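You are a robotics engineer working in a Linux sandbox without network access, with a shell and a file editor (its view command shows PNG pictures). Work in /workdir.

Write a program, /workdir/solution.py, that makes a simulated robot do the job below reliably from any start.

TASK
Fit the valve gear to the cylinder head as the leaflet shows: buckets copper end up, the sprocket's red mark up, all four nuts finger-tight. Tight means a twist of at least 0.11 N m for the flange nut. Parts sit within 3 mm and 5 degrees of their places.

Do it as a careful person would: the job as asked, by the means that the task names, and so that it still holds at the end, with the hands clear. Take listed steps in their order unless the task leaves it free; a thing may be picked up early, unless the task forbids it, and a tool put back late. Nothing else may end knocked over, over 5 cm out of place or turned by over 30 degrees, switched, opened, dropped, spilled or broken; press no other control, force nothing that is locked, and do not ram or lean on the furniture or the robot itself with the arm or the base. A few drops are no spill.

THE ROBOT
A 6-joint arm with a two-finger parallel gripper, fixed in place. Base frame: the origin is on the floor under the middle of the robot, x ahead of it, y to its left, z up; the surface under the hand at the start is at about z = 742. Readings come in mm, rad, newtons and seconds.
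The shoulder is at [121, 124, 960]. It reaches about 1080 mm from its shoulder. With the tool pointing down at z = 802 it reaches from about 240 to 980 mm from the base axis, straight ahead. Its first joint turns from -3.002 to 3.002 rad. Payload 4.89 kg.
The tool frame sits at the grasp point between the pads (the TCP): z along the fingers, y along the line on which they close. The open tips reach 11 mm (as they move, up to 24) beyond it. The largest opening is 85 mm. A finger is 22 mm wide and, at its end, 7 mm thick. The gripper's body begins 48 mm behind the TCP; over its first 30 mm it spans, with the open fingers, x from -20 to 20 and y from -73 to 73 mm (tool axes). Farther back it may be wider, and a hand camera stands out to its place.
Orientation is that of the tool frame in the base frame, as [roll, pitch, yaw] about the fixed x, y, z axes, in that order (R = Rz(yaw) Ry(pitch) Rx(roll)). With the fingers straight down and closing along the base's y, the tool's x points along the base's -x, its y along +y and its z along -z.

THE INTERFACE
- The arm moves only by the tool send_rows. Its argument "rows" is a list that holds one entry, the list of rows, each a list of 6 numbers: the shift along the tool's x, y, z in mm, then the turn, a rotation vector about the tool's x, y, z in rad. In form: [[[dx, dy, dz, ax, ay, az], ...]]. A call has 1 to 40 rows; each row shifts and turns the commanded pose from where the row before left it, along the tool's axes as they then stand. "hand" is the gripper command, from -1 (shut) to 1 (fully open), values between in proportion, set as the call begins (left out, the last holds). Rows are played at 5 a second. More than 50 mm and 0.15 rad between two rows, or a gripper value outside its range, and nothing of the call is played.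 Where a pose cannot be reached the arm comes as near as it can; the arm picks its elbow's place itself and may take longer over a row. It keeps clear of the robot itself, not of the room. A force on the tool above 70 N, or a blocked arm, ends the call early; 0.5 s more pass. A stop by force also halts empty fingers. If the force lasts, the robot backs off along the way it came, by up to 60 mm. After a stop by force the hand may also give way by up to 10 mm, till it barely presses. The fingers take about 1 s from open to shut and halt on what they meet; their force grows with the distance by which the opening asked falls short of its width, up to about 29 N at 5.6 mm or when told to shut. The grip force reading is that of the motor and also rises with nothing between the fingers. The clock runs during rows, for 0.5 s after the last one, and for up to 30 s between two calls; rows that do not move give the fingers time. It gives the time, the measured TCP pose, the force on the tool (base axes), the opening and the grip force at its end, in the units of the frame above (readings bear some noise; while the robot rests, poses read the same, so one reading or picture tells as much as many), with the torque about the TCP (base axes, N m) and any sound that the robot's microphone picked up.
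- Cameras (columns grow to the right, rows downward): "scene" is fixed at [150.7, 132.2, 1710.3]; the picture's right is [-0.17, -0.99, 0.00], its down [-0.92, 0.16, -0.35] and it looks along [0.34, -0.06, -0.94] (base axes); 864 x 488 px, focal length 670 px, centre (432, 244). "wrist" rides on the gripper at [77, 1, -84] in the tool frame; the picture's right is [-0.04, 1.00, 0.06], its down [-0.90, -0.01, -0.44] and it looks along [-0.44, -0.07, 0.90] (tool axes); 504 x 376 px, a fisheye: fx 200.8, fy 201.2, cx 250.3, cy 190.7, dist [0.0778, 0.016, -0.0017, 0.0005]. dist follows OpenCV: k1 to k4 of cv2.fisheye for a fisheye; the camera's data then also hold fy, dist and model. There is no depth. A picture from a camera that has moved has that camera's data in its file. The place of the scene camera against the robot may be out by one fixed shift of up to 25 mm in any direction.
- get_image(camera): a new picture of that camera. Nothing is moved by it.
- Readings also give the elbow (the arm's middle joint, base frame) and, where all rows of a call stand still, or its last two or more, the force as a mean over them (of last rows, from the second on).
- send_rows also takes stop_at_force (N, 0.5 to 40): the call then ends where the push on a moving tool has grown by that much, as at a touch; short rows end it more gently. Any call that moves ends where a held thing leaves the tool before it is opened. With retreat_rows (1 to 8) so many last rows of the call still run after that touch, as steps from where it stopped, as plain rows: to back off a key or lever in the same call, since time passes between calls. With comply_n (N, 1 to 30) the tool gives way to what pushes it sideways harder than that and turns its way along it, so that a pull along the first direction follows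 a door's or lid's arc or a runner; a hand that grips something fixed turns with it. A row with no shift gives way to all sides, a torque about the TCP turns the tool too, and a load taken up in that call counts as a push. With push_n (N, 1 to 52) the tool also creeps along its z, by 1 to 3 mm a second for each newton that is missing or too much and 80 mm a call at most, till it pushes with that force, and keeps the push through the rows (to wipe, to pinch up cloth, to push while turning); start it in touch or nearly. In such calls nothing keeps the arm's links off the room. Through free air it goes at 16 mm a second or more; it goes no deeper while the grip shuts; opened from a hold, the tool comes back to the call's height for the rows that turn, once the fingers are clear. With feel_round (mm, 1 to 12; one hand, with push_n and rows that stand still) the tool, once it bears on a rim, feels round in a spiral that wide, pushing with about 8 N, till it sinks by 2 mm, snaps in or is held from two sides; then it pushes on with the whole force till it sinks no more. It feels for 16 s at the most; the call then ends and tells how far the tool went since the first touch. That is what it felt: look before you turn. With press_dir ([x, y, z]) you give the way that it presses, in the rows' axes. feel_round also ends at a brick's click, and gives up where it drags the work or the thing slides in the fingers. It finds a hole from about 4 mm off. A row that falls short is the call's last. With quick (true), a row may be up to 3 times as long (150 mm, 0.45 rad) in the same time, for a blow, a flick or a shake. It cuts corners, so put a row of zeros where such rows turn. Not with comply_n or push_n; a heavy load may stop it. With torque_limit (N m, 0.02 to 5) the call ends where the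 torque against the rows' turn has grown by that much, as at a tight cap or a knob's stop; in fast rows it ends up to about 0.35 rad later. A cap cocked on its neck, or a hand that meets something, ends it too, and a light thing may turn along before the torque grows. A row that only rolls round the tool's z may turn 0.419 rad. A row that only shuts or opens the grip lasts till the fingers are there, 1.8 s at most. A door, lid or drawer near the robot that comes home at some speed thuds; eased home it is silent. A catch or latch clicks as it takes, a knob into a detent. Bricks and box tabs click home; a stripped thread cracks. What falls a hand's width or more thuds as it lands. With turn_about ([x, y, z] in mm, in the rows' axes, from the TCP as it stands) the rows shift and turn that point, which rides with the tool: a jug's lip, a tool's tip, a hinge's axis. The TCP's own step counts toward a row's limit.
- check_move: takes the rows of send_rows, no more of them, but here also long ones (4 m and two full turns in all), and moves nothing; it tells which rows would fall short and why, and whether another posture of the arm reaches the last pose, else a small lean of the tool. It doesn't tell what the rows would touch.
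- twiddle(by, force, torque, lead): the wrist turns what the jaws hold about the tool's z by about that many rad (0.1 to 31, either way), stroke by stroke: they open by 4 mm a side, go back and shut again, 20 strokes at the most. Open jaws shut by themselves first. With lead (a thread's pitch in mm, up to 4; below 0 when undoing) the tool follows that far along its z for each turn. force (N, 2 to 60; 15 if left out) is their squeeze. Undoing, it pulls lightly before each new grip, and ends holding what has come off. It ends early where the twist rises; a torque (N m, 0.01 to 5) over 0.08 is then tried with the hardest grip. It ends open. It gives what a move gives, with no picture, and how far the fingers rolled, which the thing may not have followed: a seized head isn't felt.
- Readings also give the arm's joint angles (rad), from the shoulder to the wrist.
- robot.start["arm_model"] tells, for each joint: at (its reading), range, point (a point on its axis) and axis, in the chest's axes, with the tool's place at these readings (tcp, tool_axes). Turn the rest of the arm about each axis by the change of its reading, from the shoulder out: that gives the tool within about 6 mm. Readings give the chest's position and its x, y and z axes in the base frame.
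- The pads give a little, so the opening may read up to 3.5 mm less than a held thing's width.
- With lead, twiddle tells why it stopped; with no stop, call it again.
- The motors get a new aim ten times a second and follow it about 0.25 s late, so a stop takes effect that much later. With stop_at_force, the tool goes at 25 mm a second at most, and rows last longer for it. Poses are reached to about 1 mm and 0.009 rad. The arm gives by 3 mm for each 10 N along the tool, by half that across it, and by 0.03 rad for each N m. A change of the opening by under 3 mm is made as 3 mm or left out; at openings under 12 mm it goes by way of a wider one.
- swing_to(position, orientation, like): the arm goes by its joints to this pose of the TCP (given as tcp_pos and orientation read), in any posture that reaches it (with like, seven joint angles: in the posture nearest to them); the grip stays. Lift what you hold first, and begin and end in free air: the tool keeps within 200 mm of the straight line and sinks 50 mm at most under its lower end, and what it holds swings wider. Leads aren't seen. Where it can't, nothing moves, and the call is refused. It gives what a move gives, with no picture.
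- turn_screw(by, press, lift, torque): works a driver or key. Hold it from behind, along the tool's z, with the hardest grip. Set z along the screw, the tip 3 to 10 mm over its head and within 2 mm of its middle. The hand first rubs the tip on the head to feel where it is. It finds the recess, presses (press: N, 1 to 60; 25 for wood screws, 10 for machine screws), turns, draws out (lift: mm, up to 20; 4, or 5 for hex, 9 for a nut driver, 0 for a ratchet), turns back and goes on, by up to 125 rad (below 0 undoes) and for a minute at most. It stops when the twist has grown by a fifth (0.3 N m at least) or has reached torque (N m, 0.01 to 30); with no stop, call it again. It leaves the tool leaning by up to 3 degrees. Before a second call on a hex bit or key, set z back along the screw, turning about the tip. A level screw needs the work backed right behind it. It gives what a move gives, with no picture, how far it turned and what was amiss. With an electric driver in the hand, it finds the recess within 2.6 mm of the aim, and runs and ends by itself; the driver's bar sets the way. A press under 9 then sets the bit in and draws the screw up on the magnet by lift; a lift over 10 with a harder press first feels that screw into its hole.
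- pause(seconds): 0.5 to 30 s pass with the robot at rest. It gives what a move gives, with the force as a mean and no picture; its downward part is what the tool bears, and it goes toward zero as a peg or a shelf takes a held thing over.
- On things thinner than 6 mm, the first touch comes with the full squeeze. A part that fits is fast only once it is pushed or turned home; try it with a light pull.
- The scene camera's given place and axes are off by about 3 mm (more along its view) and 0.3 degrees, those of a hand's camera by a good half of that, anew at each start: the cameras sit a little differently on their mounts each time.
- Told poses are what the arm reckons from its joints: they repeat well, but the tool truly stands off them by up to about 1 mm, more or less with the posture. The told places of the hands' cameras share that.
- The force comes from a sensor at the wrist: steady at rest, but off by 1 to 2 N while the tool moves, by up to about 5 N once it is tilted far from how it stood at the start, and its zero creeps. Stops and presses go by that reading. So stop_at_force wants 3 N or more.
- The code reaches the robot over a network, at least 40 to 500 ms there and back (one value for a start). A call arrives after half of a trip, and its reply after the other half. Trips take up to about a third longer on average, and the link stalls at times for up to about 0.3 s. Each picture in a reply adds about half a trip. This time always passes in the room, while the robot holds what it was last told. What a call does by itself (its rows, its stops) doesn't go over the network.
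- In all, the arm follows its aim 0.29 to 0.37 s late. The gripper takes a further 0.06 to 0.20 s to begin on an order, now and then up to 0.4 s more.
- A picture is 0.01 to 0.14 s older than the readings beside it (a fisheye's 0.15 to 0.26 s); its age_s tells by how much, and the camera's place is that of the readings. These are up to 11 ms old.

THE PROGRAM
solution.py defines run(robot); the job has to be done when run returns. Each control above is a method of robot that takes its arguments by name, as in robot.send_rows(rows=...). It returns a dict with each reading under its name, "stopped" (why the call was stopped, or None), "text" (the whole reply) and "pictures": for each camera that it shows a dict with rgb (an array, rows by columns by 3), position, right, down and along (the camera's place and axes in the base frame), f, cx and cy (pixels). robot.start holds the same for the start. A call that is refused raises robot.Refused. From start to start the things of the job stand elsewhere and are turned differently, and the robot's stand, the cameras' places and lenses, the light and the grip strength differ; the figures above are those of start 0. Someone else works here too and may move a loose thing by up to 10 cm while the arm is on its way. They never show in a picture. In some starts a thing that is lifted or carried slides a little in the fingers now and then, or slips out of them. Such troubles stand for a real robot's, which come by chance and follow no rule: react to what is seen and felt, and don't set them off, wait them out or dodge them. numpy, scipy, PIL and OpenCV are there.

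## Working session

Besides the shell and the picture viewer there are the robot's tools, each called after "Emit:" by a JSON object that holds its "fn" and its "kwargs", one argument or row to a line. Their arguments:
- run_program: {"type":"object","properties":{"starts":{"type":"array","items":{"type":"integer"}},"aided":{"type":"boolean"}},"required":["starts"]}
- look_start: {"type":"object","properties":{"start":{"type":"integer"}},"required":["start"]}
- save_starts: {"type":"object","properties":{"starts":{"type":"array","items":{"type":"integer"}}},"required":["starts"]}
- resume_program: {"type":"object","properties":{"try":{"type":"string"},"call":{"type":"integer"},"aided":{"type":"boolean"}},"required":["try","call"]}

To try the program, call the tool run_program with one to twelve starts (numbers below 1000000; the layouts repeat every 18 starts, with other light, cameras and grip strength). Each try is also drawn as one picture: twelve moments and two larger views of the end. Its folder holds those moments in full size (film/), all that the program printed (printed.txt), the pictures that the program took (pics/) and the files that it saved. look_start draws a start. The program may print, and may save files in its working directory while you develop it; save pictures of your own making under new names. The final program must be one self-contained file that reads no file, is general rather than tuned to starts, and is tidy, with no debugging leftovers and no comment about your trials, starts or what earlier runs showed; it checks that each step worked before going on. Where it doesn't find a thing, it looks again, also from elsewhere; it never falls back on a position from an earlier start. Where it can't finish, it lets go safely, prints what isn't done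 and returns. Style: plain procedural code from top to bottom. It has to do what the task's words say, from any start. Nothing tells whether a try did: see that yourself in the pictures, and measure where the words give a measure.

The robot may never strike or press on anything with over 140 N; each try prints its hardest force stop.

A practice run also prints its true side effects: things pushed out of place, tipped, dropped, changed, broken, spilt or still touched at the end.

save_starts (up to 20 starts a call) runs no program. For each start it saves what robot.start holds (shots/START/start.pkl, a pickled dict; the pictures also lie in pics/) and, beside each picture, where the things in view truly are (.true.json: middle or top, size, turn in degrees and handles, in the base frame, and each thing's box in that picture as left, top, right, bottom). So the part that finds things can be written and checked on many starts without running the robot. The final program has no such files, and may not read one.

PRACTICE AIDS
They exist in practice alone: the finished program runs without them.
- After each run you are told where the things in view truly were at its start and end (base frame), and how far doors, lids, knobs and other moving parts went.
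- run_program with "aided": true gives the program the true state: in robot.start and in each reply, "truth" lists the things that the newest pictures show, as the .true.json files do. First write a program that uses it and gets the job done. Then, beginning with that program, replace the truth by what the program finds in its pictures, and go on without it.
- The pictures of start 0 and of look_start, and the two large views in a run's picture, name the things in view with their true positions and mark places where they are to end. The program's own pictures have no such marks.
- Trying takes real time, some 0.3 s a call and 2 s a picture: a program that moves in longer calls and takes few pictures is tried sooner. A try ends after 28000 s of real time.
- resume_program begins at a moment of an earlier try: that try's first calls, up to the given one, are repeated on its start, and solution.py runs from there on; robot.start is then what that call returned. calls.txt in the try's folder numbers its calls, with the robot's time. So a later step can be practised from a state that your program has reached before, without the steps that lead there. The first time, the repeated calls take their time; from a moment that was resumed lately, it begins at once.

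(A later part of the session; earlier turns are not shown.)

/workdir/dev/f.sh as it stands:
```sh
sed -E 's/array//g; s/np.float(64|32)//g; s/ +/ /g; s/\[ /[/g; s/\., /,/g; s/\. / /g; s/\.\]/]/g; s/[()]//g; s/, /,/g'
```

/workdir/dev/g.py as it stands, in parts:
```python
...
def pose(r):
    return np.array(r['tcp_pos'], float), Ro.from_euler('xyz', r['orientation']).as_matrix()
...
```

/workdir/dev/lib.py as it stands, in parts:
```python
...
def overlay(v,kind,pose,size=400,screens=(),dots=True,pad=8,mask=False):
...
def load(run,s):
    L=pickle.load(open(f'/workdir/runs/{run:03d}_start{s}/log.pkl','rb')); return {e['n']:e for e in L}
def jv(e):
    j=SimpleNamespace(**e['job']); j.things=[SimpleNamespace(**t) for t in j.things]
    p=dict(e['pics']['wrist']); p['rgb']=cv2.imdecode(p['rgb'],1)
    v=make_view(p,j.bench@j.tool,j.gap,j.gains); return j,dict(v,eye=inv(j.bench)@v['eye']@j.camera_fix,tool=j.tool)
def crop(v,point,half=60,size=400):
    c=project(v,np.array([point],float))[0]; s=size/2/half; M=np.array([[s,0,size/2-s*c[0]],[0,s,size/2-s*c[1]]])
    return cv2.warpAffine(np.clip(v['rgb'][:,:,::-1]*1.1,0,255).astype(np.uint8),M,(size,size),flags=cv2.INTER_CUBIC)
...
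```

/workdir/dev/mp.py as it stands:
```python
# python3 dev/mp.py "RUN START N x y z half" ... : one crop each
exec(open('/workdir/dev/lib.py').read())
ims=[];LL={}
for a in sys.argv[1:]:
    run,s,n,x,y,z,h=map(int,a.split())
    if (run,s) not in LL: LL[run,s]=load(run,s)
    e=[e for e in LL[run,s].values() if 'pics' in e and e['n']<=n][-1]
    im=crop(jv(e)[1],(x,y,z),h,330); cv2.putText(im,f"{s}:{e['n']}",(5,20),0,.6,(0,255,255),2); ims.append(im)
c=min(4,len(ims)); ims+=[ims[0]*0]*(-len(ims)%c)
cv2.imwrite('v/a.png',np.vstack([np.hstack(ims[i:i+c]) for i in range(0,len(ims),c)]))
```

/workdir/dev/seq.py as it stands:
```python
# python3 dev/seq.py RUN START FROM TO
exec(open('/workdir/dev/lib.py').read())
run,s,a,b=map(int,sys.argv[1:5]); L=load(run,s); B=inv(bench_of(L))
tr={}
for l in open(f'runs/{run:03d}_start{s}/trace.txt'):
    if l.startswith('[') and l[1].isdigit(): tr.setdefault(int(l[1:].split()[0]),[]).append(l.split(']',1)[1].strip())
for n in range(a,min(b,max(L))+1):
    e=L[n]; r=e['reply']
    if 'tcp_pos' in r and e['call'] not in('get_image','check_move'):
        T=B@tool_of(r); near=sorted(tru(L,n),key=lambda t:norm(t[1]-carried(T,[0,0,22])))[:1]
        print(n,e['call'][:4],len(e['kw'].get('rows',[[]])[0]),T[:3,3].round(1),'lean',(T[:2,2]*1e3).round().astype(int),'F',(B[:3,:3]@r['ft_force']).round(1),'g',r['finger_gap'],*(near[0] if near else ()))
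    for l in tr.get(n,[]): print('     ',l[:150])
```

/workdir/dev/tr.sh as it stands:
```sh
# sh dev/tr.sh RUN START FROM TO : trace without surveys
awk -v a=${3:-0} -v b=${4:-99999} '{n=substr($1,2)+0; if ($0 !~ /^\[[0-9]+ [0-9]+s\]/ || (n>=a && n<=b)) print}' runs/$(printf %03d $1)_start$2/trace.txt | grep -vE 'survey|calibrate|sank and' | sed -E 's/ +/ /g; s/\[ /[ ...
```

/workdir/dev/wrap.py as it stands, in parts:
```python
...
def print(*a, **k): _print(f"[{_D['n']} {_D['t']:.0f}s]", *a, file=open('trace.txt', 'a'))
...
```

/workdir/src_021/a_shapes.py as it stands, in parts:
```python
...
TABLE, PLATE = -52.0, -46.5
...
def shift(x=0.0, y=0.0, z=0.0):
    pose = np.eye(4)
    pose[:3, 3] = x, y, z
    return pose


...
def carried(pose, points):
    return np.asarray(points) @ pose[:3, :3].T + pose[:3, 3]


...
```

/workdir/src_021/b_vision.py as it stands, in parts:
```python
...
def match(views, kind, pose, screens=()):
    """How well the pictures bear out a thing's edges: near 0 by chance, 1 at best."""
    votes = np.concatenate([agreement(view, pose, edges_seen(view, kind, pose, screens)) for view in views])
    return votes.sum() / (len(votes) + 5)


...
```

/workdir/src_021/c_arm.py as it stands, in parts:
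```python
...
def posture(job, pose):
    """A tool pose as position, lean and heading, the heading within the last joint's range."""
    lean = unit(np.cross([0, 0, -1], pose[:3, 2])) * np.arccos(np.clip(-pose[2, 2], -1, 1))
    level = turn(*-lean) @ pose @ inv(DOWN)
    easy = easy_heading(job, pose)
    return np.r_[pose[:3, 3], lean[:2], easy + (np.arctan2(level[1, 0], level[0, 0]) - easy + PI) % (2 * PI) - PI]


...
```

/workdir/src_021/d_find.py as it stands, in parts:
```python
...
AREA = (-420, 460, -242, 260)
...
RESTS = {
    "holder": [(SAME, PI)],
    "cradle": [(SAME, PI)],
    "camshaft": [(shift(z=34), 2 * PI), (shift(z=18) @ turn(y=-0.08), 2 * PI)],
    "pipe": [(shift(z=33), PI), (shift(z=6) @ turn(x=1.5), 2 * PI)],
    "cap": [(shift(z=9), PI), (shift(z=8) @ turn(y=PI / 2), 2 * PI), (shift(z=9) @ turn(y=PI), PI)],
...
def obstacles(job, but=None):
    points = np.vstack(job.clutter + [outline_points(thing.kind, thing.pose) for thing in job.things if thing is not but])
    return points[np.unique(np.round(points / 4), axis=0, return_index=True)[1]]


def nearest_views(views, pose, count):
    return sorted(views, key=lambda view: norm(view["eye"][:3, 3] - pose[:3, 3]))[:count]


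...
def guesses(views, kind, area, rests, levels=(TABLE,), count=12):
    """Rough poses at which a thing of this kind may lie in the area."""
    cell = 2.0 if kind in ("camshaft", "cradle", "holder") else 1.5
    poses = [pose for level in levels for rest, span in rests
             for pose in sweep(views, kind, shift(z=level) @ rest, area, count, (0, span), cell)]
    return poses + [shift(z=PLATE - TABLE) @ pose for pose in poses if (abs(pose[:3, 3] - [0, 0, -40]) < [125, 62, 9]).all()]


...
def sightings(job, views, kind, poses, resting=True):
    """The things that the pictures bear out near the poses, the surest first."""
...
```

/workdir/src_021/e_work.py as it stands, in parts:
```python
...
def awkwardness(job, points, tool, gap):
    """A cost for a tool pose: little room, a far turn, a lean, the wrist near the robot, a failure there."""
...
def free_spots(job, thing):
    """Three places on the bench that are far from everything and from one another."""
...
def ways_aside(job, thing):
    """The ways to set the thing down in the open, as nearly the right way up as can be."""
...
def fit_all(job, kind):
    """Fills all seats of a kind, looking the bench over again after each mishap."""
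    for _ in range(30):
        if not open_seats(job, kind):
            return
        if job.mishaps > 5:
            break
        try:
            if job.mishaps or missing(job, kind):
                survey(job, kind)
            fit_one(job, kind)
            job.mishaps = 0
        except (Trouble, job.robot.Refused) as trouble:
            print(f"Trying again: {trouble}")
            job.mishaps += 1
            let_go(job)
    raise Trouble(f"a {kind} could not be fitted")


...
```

```bash
cd /workdir && for a in "119 222 629" "110 470 830" "111 40 430" "111 615 840"; do echo "== $a"; sh dev/tr.sh 21 $a | grep -vE 'held_now' | sed -E 's/examine //; s/direct //; s/Trying again: //' | awk '/nothing/{printf "%s", "x"; next} {print}' | cut -c1-130; done
```

```text
== 119 222 629
[231] pick nut at [238 38 -44.9] held [0.09 -0.15 21.85] gap 14.7
[232] stop: send_rows stopped in row 12: the held thing left the tool; the commanded pose is F [0.1, -0.1, 0.5] gap 0.0
[232] stopped in row 12: the held thing left the tool; the commanded pose is now the measured one
xx[288] nut [112 16 -45] -> [118.9 13.9 -38.4] [1.1 -0.1 18.4] 0.88
[289] plan nut True cost 4 w 13.8 take [-157.2 -38.8 -23.3 0 0 0] give [-50 -24 75.5 0 0 0] room 9.7
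[300] pick nut at [-157.1 -39 -44.9] held [-0.34 -0.17 22] gap 14.7
[308] stop: twiddle the twist at the wrist rose to the torque asked for F [0.4, 0.2, 0.4] gap 19.9
[312] press nut True -0.5
[314] plan nut False cost 62 w 15 take [138 14.6 -19.3 0 0.8 -1.5] give [243.5 -126.5 -25.9 -0.6 0.6 -0.8] room 0.8
[323] the jaws do not hold the nut as they should
[355] nut [111 13 -39] -> [111.5 13.1 -38.6] [1.1 -1 19] 0.97
[355] there is no way to take the nut
[417] nut [112 13 -39] -> [111.5 12.8 -39] [1.5 -0.9 -75.8] 0.96
[418] plan nut False cost 280 w 15 take [124.5 26.2 -19.7 -0.6 0.5 -0.8] give [243.4 -126.6 -26 -0.6 0.6 -0.8] room -1.5
[423] the hand met something
[485] nut [112 13 -39] -> [111.4 12.9 -38.5] [0 -0.5 -75.8] 0.91
[486] plan nut False cost 320 w 15 take [127.9 22.3 -19.6 -0.4 0.7 2.1] give [221.2 -148.8 -19.3 0.3 -0.3 -0.8] room -1.7
[490] the hand met something
[552] nut [112 13 -40] -> [111.5 12.9 -39] [0.6 0.7 -173.2] 0.96
[552] there is no way to take the nut
[614] nut [112 13 -39] -> [111.5 12.9 -38.5] [0.1 -0.5 -75.8] 0.94
[615] plan nut False cost 352 w 15 take [124.9 26.1 -19.8 -0.6 0.6 -0.8] give [243.3 -126.7 -26.2 -0.6 0.6 -0.8] room -1.6
[625] pick nut at [112.3 12.9 -38.5] held [-1.6 -0.08 25.9] gap 13.2
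[626] stop: send_rows stopped in row 7: the held thing left the tool; the commanded pose is F [1.0, -0.7, 1.0] gap 0.0
[626] stopped in row 7: the held thing left the tool; the commanded pose is now the measured one
[628] Stopped: a nut could not be fitted Not fitted: 3 x nut.
[629] The hand could not be drawn back: the arm fell short
[629] END cpu 190
== 110 470 830
[480] stop: send_rows stopped in row 3: the held thing left the tool; the commanded pose is F [-0.4, 0.1, 0.1] gap 0.0
[480] stopped in row 3: the held thing left the tool; the commanded pose is now the measured one
xxxxx[563] plan nut True cost 3 w 13.8 take [186.4 73.1 -23.1 0 0 -0.3] give [50 -24 75.5 0 0 0] room 20.0
[574] pick nut at [187 73.1 -44.6] held [0.56 -0.12 21.35] gap 13.2
[581] the hand met something
x[656] nut [50 -24 55] -> [49.9 -24 54.7] [-0.1 -0.2 26.3] 0.87
xxxxxxxxx[767] plan nut True cost 5 w 13.8 take [49.8 -24 76.2 0 0 -0.6] give [50 -24 75.5 0 0 0] room 7.5
[780] pick nut at [50.5 -24 54.7] held [-0.63 -0.05 20.93] gap 14.8
[783] stop: twiddle the twist at the wrist rose to the torque asked for F [-0.8, -0.3, 0.7] gap 20.4
[787] press nut True 0.2
[818] nut [251 79 -45] -> [251.6 78.4 -44.3] [0 0.9 151.6] 0.95
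[819] plan nut True cost 3 w 13.8 take [251.3 78.5 -22.8 0 0 -0.8] give [50 24 75.5 0 0 0] room 16.8
[827] pick nut at [251.8 78.2 -44.4] held [0.18 0.04 21.78] gap 14.8
== 111 40 430
[47] pick bucket at [-276.3 -147.6 -38.8] held [-0.17 -0.06 25.88] gap 25.5
[48] stop: send_rows stopped in row 18: the held thing left the tool; the commanded pose is F [-0.3, 0.0, -0.1] gap 0.0
[48] stopped in row 18: the held thing left the tool; the commanded pose is now the measured one
[80] bucket [-203 -20 -38] -> [-206.8 -40.5 -39] [179.6 0.1 180] 0.76
[81] plan bucket True cost 12 w 26 take [-179.9 39.9 -13 0 0 -0] give [-75 0 25.5 0 0 -1.6] room 20.0
[83] the bucket is not where it was
[145] bucket [-229 65 -39] -> [-228.9 65.6 -38.8] [-0.6 -1 57.5] 1.03
[146] plan bucket True cost 12 w 26 take [-108.2 -132.7 -13.3 0 0 -0.3] give [-75 0 25.5 0 0 -1.6] room 20.0
[153] the fingers met something beside the bucket
[215] bucket [-108 -133 -39] -> [-108 -132.9 -39.1] [-0.1 0.5 173.3] 1.08
[216] plan bucket True cost 12 w 26 take [-108.2 -132.9 -13.6 0 0 0.1] give [-75 0 25.5 0 0 -1.6] room 20.0
[223] the fingers met something beside the bucket
[285] bucket [-108 -133 -39] -> [-108.2 -132.9 -38.9] [-0.8 -0.4 40] 1.08
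[286] plan bucket True cost 12 w 26 take [-108.5 -132.7 -13.4 0 0 -0.6] give [-75 0 25.5 0 0 -1.6] room 20.0
[295] the fingers met something beside the bucket
[357] bucket [-108 -133 -39] -> [-108.1 -132.9 -39.4] [-0.5 0.5 123] 1.08
[358] plan bucket True cost 12 w 26 take [-108.4 -132.8 -13.9 0 0 -1] give [-75 0 25.5 0 0 -1.6] room 20.0
[369] pick bucket at [-107.5 -132.5 -39.7] held [0.21 0.21 26.21] gap 25.5
[379] press bucket True 0.4
[381] plan bucket True cost 12 w 26 take [-229 65.4 -12.9 0 0 -0] give [-25 0 25.5 0 0 -1.6] room 20.0
[390] pick bucket at [-229.1 65.7 -38.8] held [0.35 0.08 26.19] gap 25.5
[404] press bucket True 0.6
[406] plan bucket True cost 11 w 26 take [-183 107.6 -12.5 0 0 0] give [25 0 25.5 0 0 -1.6] room 20.0
[415] pick bucket at [-182.9 107.9 -38.5] held [0.54 0.06 26.06] gap 26.0
[423] press bucket True 0.7
[425] plan bucket False cost 25 w 26 take [-211 -24.1 -27.9 -0.9 -0.3 0.3] give [-270 8.9 -22.4 0.6 0 0] room 20.0
== 111 615 840
[615] cap [240 -20 -43] -> [240.3 -19.9 -42.8] [0.1 -0.8 45.3] 0.97
[616] plan cap True cost 19 w 16 take [240.1 -20.1 -19.8 0 0 -2.4] give [50 0 59 0 0 0] room 20.0
[624] pick cap at [240.2 -19.8 -43] held [0.08 -0.01 23.29] gap 16.1
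[625] stop: send_rows stopped in row 16: the held thing left the tool; the commanded pose is F [-0.3, -0.7, 0.1] gap 0.0
[625] stopped in row 16: the held thing left the tool; the commanded pose is now the measured one
[657] cap [189 -14 -43] -> [190 -14 -43.8] [150.5 -89.8 -139] 0.89
[658] plan cap False cost 472 w 66 take [196.8 -12.7 -30.3 -0.1 0.6 1.8] give [-270 33.4 -36 -1 0 0] room 20.0
[671] pick cap at [189.6 -14 -43.8] held [0.85 0.07 15] gap 66.0
[672] stop: send_rows stopped in row 24: the held thing left the tool; the commanded pose is F [1.6, -1.3, -1.3] gap 19.2
[672] stopped in row 24: the held thing left the tool; the commanded pose is now the measured one
[734] cap [-286 1 -43] -> [-285.6 0.3 -44.4] [-159.7 89.2 37.9] 0.82
x[759] cap [-278 1 -43] -> [-285.6 0.3 -44.3] [169.1 -89.5 -151.5] 0.82
xxxxxx[833] plan cap False cost 30 w 66 take [-296.5 -3.2 -30.5 0.2 -0.6 -1.3] give [-270 33.9 -31.7 -1 0 0] room 20.0
```

```bash
cd /workdir && python3 dev/mp.py "21 111 150 -108 -133 -39 130" "21 111 214 -108 -133 -39 130" "21 119 288 118 14 -39 90" "21 119 319 118 14 -39 130" "21 111 657 190 -14 -43 90" "21 111 671 190 -14 -43 150" "21 111 734 -286 0 -43 90" "21 110 579 50 -24 55 90"; python3 dev/seq.py 21 111 149 154 | sh dev/f.sh; python3 dev/seq.py 21 119 315 324 | sh dev/f.sh;  python3 dev/seq.py 21 110 466 482 | sh dev/f.sh; grep survey runs/021_start111/trace.txt | head -2 | sed -E 's/ +/ /g' | cut -c1-250
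```

```text
149 send 19 [-107.3 -133.5 23.5] lean [0 1] F [1.2 -0.5 0.5] g 34.1
151 send 5 [-108.5 -132.6 11.8] lean [4 7] F [0.6 -0.1 0.5] g 34.1
152 send 18 [-108.3 -133.3 -1.1] lean [6 7] F [0.9 -0.3 1.4] g 34.1
153 send 17 [-108.4 -133.4 -1.1] lean [6 7] F [0.7 -0.3 1.2] g 34.1
 Trying again: the fingers met something beside the bucket
154 send 1 [-108.6 -133.3 -1.2] lean [4 7] F [-1.1 0 0.2] g 41.6
315 send 11 [138.5 14.2 123 ] lean [-711 -27] F [0.2 1.7 2.3] g 22.9
317 send 24 [137.6 14 16.6] lean [-711 -27] F [-0.2 1.9 3.2] g 22.9
319 send 4 [138.9 14.6 7.1] lean [-701 -30] F [0.1 1.9 2.9] g 22.9
320 send 1 [138.9 14.6 7.1] lean [-701 -30] F [0.4 1.8 2.9] g 22.9
321 send 1 [138.2 14.1 7.1] lean [-701 -30] F [-0.1 1.5 2.8] g 22.9
322 send 18 [138.6 14.8 -18.4] lean [-701 -30] F [-0.4 2 3 ] g 22.9
323 send 1 [138.6 14.8 -18.3] lean [-701 -32] F [0.1 1.7 2.7] g 0.0
 Trying again: the jaws do not hold the nut as they should
324 send 1 [138.6 14.8 -18.4] lean [-701 -32] F [0.1 1.8 2.8] g 8.0
466 send 6 [49.9 -21.2 85.5] lean [-5 -166] F [0.6 -0.1 5 ] g 12.8
467 send 1 [49.9 -21.3 85.6] lean [-3 -163] F [1 1.4 5.5] g 12.8
468 send 1 [49.9 -21.5 85.5] lean [-3 -163] F [1 1 5.4] g 12.8
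469 send 1 [49.3 -21.8 85.5] lean [-1 -165] F [2.7 0.3 5.5] g 12.8
470 send 15 [49.2 -21.9 85.5] lean [-5 -166] F [1.1 -0.4 1 ] g 12.8
471 send 2 [50 -24.2 81 ] lean [-11 -180] F [0.1 0.6 0.2] g 12.8
 stop: send_rows stopped in row 2: it sank and bears again,or is held from two sides; F [0.3,-0.5,0.2] gap 12.8
472 send 5 [49.6 -21.7 97.9] lean [4 -175] F [0.6 -0.2 0.4] g 12.8
 held_now nut d [-0.17 -0.19 -0.35] turn [-0 -2.2 -0 ]
474 send 6 [49 -20.2 86.5] lean [-3 -209] F [0.3 -0.3 8.1] g 12.8
475 send 1 [49.3 -20.3 86.5] lean [-5 -206] F [-1.2 1.9 7.7] g 12.8
476 send 1 [49.4 -20.5 86.5] lean [-4 -206] F [-0.6 1.3 8 ] g 12.8
477 send 1 [49.7 -21.4 86.4] lean [-3 -206] F [-0.5 2.1 7.5] g 12.8
478 send 16 [49.5 -21.7 86.3] lean [-5 -209] F [0.2 -0 0.3] g 12.8
479 send 2 [50.3 -23.4 81.6] lean [-11 -216] F [-0.6 0.6 1 ] g 12.8
 stop: send_rows stopped in row 2: it sank and bears again,or is held from two sides; F [0.8,-0.1,1.0] gap 12.8
480 send 21 [56.8 -22.4 99.4] lean [-14 -208] F [0.3 -0.3 0.1] g 0.0
 stop: send_rows stopped in row 3: the held thing left the tool; the commanded pose is F [-0.4,0.1,0.1] gap 0.0
 Trying again: stopped in row 3: the held thing left the tool; the commanded pose is now the measured one
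481 send 1 [56.9 -22.4 99.3] lean [-14 -208] F [-0.1 -0.4 -0.1] g 8.0
482 send 6 [56.9 -22.6 129.4] lean [-14 -208] F [0.7 -0.1 0.1] g 8.0
[35 64s] survey holder [-205. -145. -52.] 1.0 0.72 | cradle [ 74. 166. -51.] 1.0 0.52 | camshaft [ 35. -195. -31.] 1.0 0.73 | pipe [-205. -145. -19.] 1.0 0.95 | cap [268. 8. -42.] 1.0 1.07 | cap [146. -24. -43.] 1.0 1.00 | bucket [-276. -147. -38.] 1
[80 171s] survey holder [-205. -145. -52.] 1.0 0.72 | cradle [ 74. 166. -51.] 1.0 0.52 | camshaft [ 35. -195. -31.] 1.0 0.72 | pipe [-205. -145. -19.] 1.0 0.93 | cap [268. 9. -42.] 1.0 1.07 | cap [146. -24. -43.] 1.0 1.03 | bucket [-180. 40. -39.] 1.
```

View /workdir/v/a.png

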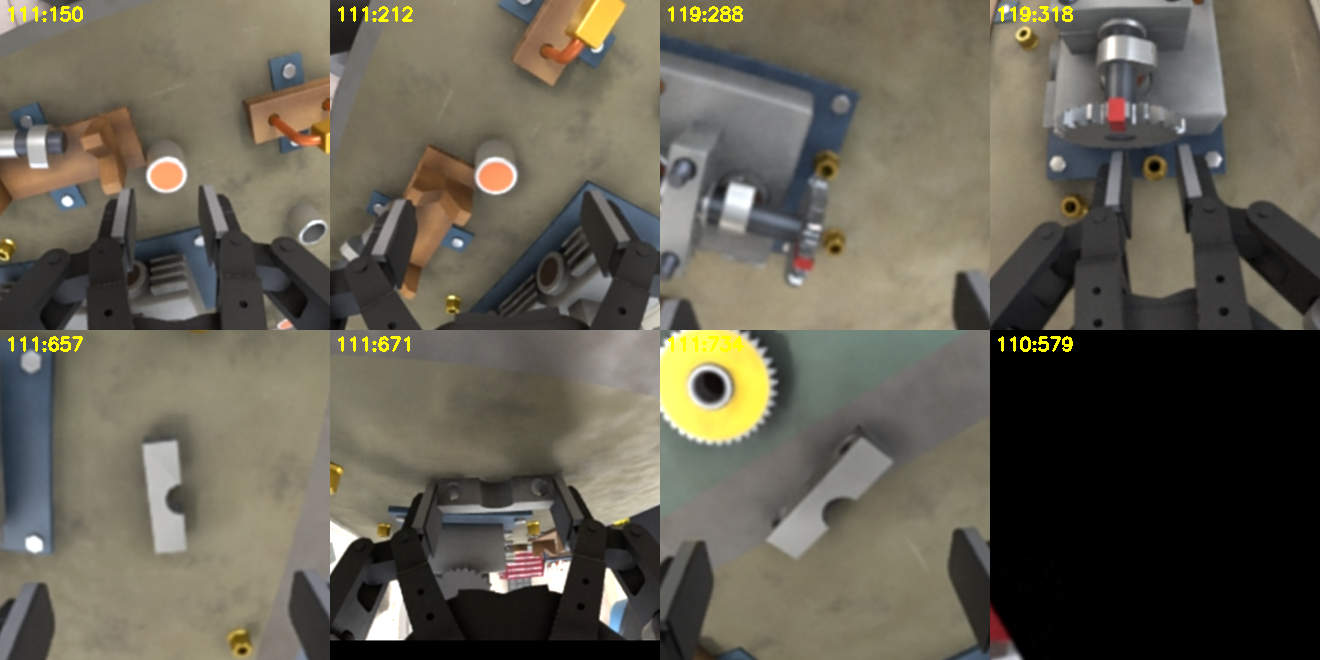

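```bash
cd /workdir && for d in runs/02[01]* runs/017*; do grep -m1 survey $d/trace.txt | sed -E 's/ +/ /g; s/.*survey //; s/\| camshaft.*//; s/ 1.0 / /g' | tr -d '\n'; echo " ${d##*/}"; done | sed 's/holder \[-205. -145. -52.\]/H/; s/cradle \[ -25. -155. -52.\]/C/' | tr '\n' ';'; sh dev/tr.sh 21 110 425 470; python3 dev/seq.py 21 110 436 465 | sh dev/f.sh | grep -v stop; cat > dev/q2.py <<'E'
exec(open('/workdir/dev/lib.py').read())
L=load(21,110); ims=[]
for e in L.values():
    if 'pics' in e and 430<e['n']<480 and e['job']['gap']<16:
        j,v=jv(e); im=crop(v,carried(j.tool,(0,0,22)),30,330); cv2.putText(im,str(e['n']),(5,20),0,.6,(0,255,255),2); ims.append(im)
ims=ims[:8]; ims+=[ims[0]*0]*(-len(ims)%3)
cv2.imwrite('v/a.png',np.vstack([np.hstack(ims[i:i+3]) for i in range(0,len(ims),3)]))
E
python3 dev/q2.py
```

```text
H 0.82 | C 0.55  020_start100;H 0.74 | C 0.57  020_start37;holder [-206. -145. -52.] 0.75 | cradle [ -25. -156. -52.] 0.61  020_start42;H 0.73 | C 0.59  020_start44;H 0.72 | cradle [ -25. -155. -53.] 0.57  020_start49;H 0.77 | C 0.65  020_start53;holder [-206. -145. -51.] 0.69 | pipe [-205. -145. -19.] 0.83 | cap [ -2. 131. -43.] 1.01 | cap [233. -73. -43.] 1.00 | bucket [-200. -19. -38.] 0.96 | bucket [-272. -157. -38.] 0.88 | bucket [-255. 96. -38.] 0.88 | bucket [-136. -123. -38.] 0.84 | nut [143. -9. -45.] 0.82 | nut [265. -29. -45.] 0.78 | nut [267. 12. -45.] 0.77 | nut [186. 73. -45.] 0.75  021_start110;H 0.72 | cradle [ 74. 166. -51.] 0.52  021_start111;H 0.79 | C 0.63  021_start112;H 0.74 | C 0.55  021_start113;H 0.81 | C 0.59  021_start114;H 0.77 | cradle [ -25. -154. -53.] 0.61  021_start115;holder [-205. -144. -52.] 0.78 | C 0.61  021_start116;H 0.73 | C 0.59  021_start117;H 0.81 | cradle [ -26. -155. -52.] 0.51  021_start118;H 0.73 | C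 0.50  021_start119;H 0.73 | C 0.61  021_start120;H 0.71 | cradle [ -25. -156. -52.] 0.55  021_start121;H 0.82 | C 0.54  017_start100;holder [-205. -145. -51.] 0.74 | C 0.53  017_start101;H 0.72 | cradle [338. -71. -52.] 0.50  017_start102;H 0.82 | cradle [ -25. -155. -53.] 0.60  017_start103;holder [-206. -144. -52.] 0.76 | cradle [ 20. -196. -52.] 0.44  017_start104;holder [-206. -145. -52.] 0.77 | C 0.58  017_start105;holder [-206. -145. -52.] 0.74 | cradle [ -25. -155. -53.] 0.49  017_start106;H 0.75 | cradle [ -26. -155. -52.] 0.60  017_start107;H 0.78 | C 0.47 | pipe [-205. -145. -19.] 0.85 | cap [ 216. -181. -43.] 1.09 | cap [218. 11. -43.] 1.05 | bucket [-214. 29. -39.] 1.03 | bucket [-124. -151. -39.] 0.98 | bucket [-165. -80. -39.] 0.96 | bucket [-236. 165. -38.] 0.92 | nut [ 103. -151. -45.] 0.93 | nut [273. -63. -45.] 0.93 | nut [151. 4. -45.] 0.87 | nut [ 24. -122. -45.] 0.86 017_start108;H 0.71 | C 0.56  017_start109;[425] stop: twiddle the twist at the wrist rose to the torque asked for F [-0.7, 0.0, 0.3] gap 21.2
[429] press nut True 0.4
[431] plan nut direct True cost 20 w 13.8 take [142.1 -9.6 -23.2 0 0 -1.6] give [50 -24 75.5 0 0 0] room 1.9
[441] pick nut at [140 -11.5 -44.7] held [-0.76 -0.01 21.93] gap 13.2
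[443] held_now nut d [-0.05 -0.16 -2.88] turn [0 0.1 -0]
[452] held_now nut d [-0.09 -0.13 0.88] turn [0 -3.4 -0]
[459] held_now nut d [-0.13 -0.17 0.33] turn [0 -3.4 -0]
[465] held_now nut d [-0.23 -0.06 0.88] turn [0 -3.3 -0]
436 send 5 [139.5 -11.6 2.6] lean [2 2] F [0.1 -0.8 0.5] g 22.0
437 send 1 [140.5 -11.5 2.6] lean [2 2] F [0.5 -0.8 0.6] g 22.0
438 send 1 [139.5 -11.3 2.6] lean [2 2] F [0.4 -0.7 0.4] g 22.0
439 send 18 [139.5 -11 -22.8] lean [2 2] F [0.5 -0.4 0.7] g 22.0
440 send 1 [139.5 -11 -22.7] lean [2 2] F [0.5 -0.5 0.9] g 13.2
 pick nut at [140 -11.5 -44.7] held [-0.76 -0.01 21.93] gap 13.2
442 send 20 [50.8 -24.2 99.2] lean [0 1] F [1.2 -0.6 -0 ] g 13.2
 held_now nut d [-0.05 -0.16 -2.88] turn [-0 0.1 -0 ]
444 send 7 [49.4 -25.2 82.5] lean [0 1] F [0.6 -0.7 0.3] g 13.2
445 send 1 [49.4 -25.1 82.5] lean [0 1] F [0.5 -0.8 0.1] g 13.2
446 send 1 [50.8 -25.2 82.8] lean [0 1] F [0.5 -0.4 0.4] g 13.2
447 send 1 [49.7 -24.2 82.4] lean [0 1] F [0.4 -0.5 0.5] g 13.2
448 send 1 [49.5 -25.1 82.6] lean [0 1] F [0.6 -0.5 0.2] g 13.2
449 send 14 [49.4 -25.2 81.3] lean [0 1] F [0.5 -0.3 0.2] g 13.2
450 send 2 [50 -27.9 76.9] lean [2 13] F [0.5 0.2 1.1] g 12.8
451 send 5 [49.3 -25.5 96 ] lean [0 8] F [0.1 -0.5 -0.1] g 12.8
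 held_now nut d [-0.09 -0.13 0.88] turn [-0 -3.4 -0 ]
453 send 6 [49.7 -23.1 83.8] lean [-3 -63] F [0.8 -0.4 3.2] g 12.8
454 send 1 [49.7 -23.1 83.8] lean [-3 -62] F [0.9 -0.1 3.1] g 12.8
455 send 1 [49.7 -23.1 83.8] lean [-3 -62] F [0.9 0 3.2] g 12.8
456 send 14 [49.6 -23.3 83.8] lean [-5 -63] F [0.9 0.2 0.6] g 12.8
457 send 2 [50.3 -26.2 78.8] lean [-6 -74] F [0.3 -0.4 1.3] g 12.8
458 send 5 [49.3 -24.2 97.1] lean [-1 -58] F [0.7 -0.3 -0.8] g 12.8
 held_now nut d [-0.13 -0.17 0.33] turn [-0 -3.4 -0 ]
460 send 6 [50 -21.5 84.6] lean [6 -111] F [0 -0.9 4.2] g 12.8
461 send 1 [49.2 -22.5 84.8] lean [7 -109] F [1.5 1.3 4.8] g 12.8
462 send 15 [49.2 -22.6 84.8] lean [5 -111] F [0.6 0.1 0.9] g 12.8
463 send 2 [49.9 -25.1 80.1] lean [4 -127] F [0.4 -0.4 1 ] g 12.8
464 send 5 [49.5 -22.7 97 ] lean [5 -121] F [0.4 0.1 0.5] g 12.8
 held_now nut d [-0.23 -0.06 0.88] turn [-0 -3.3 -0 ]
```

View /workdir/v/a.png

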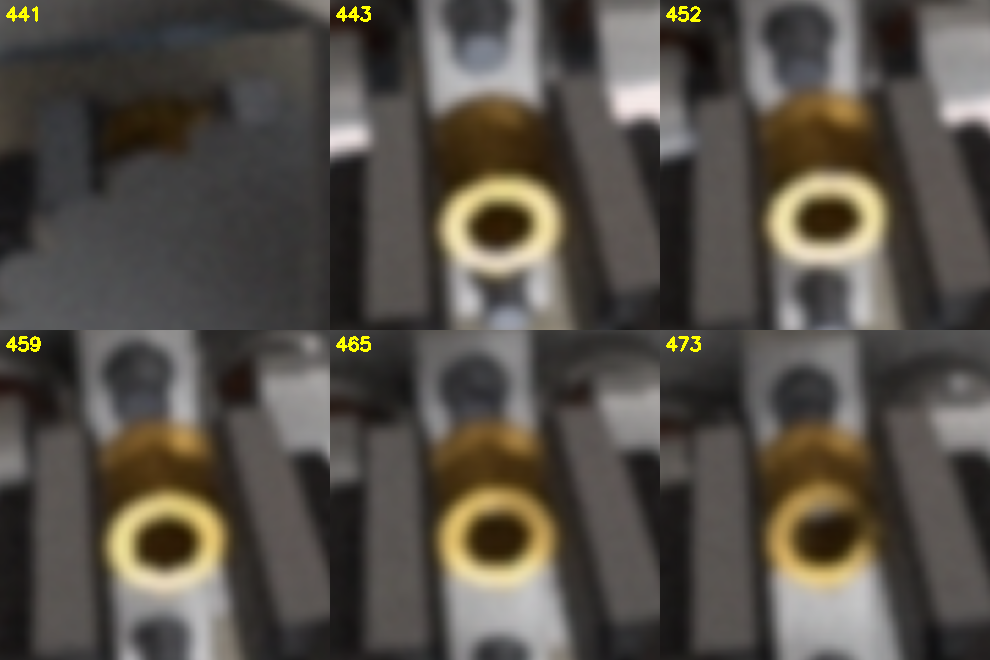

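```bash
cd /workdir && cat > dev/q2.py <<'E'
exec(open('/workdir/dev/lib.py').read())
ims=[]
for run,s in ((21,110),(21,111),(17,102),(17,104)):
    L=load(run,s); E=[e for e in L.values() if 'pics' in e]; i0=next(i for i,e in enumerate(E) if e['job']['things'])
    V=[jv(e)[1] for e in E[i0:i0+9]]; job=jv(E[i0])[0]
    for area,n in ((AREA,6),((-330,330,-242,-70),12)):
        P=guesses(V,'cradle',area,RESTS['cradle'],count=n); print(s,[i for i,p in enumerate(P) if norm(p[:2,3]-[-25,-155])<8],[(t.pose[:2,3].round(),round(t.score,2)) for t in sightings(job,V,'cradle',P)][:3])
    T=shift(-25,-155,TABLE); near=nearest_views(V,T,3); print([round(match([v],'cradle',T),2) for v in near])
    ims+=[overlay(near[0],'cradle',T,330),overlay(near[2],'cradle',T,330)]
cv2.imwrite('v/a.png',np.vstack([np.hstack(ims[0::2]),np.hstack(ims[1::2])]))
L=load(21,111); e=[e for e in L.values() if 'pics' in e and e['n']>658][0]; job,_=jv(e); thing=min([t for t in job.things if t.kind=='cap'],key=lambda t:norm(t.pose[:2,3]-[190,-14])); job.bad_grips=[]
print(job.detours,job.mishaps,free_spots(job,thing),thing.pose)
for w in sorted(ways_aside(job,thing),key=lambda w:w.cost)[:6]:
    pts=obstacles(job,thing); print(round(w.cost),w.width,posture(job,w.pose@w.grip),posture(job,w.goal@w.grip),w.goal[:3,2],round(awkwardness(job,pts,w.pose@w.grip,w.width+8)),round(awkwardness(job,pts,w.goal@w.grip,w.width+8)))
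E
python3 dev/q2.py | sh dev/f.sh
```

```text
110 [4] []
110 [1] []
[0.27,0.0,0.27]
111 [0] [[74,166],0.52,[99,163],0.51,[-25,-154],0.47]
111 [0] [[-25,-154],0.47]
[0.31,0.51,0.13]
102 [0] [[338,-71],0.5,[-25,-155],0.5,[-247,205],0.41]
102 [0] [[-25,-155],0.5]
[0.37,0.0,0.21]
104 [0] [[20,-196],0.44]
104 [0] [[40,-196],0.44,[20,-196],0.44]
[0.25,0.47,0.19]
1 1 [[-270,20,-52],[240,-20,-52],[160,-140,-52]] [[-0 -0.2 -0.98 190.05]
 [-0 0.98 -0.2 -14 ]
 [1 0 -0 -43.77]
 [0 0 0 1 ]]
472 66 [196.82 -12.66 -30.33 -0.11 0.57 1.77] [-270 33.41 -36.04 -0.98 0 0 ] [-0 -0 -1] 11 13
487 66 [205.28 -10.94 -31.96 -0.19 0.96 -1.37] [231.69 -28.31 -27.42 0.42 -0.42 -0.79] [0 0 -1] 14 5
537 66 [200.75 -11.86 -30.77 -0.15 0.77 -1.37] [230.84 -29.16 -32.04 0.56 -0.56 -0.79] [0 0 -1] 9 71
564 66 [200.75 -11.86 -30.77 -0.15 0.77 1.77] [169.16 -130.84 -32.04 -0.56 0.56 -0.79] [-0 -0 -1] 99 9
85692 66 [205.28 -10.94 -31.96 -0.19 0.96 1.77] [248.31 -11.69 -27.42 -0.42 0.42 -0.79] [-0 -0 -1] 85219 5
154569 66 [179.22 -16.23 -30.34 0.12 -0.58 -1.37] [-270 33.47 -32 -0.98 0 0 ] [0 0 1] 154548 13
```

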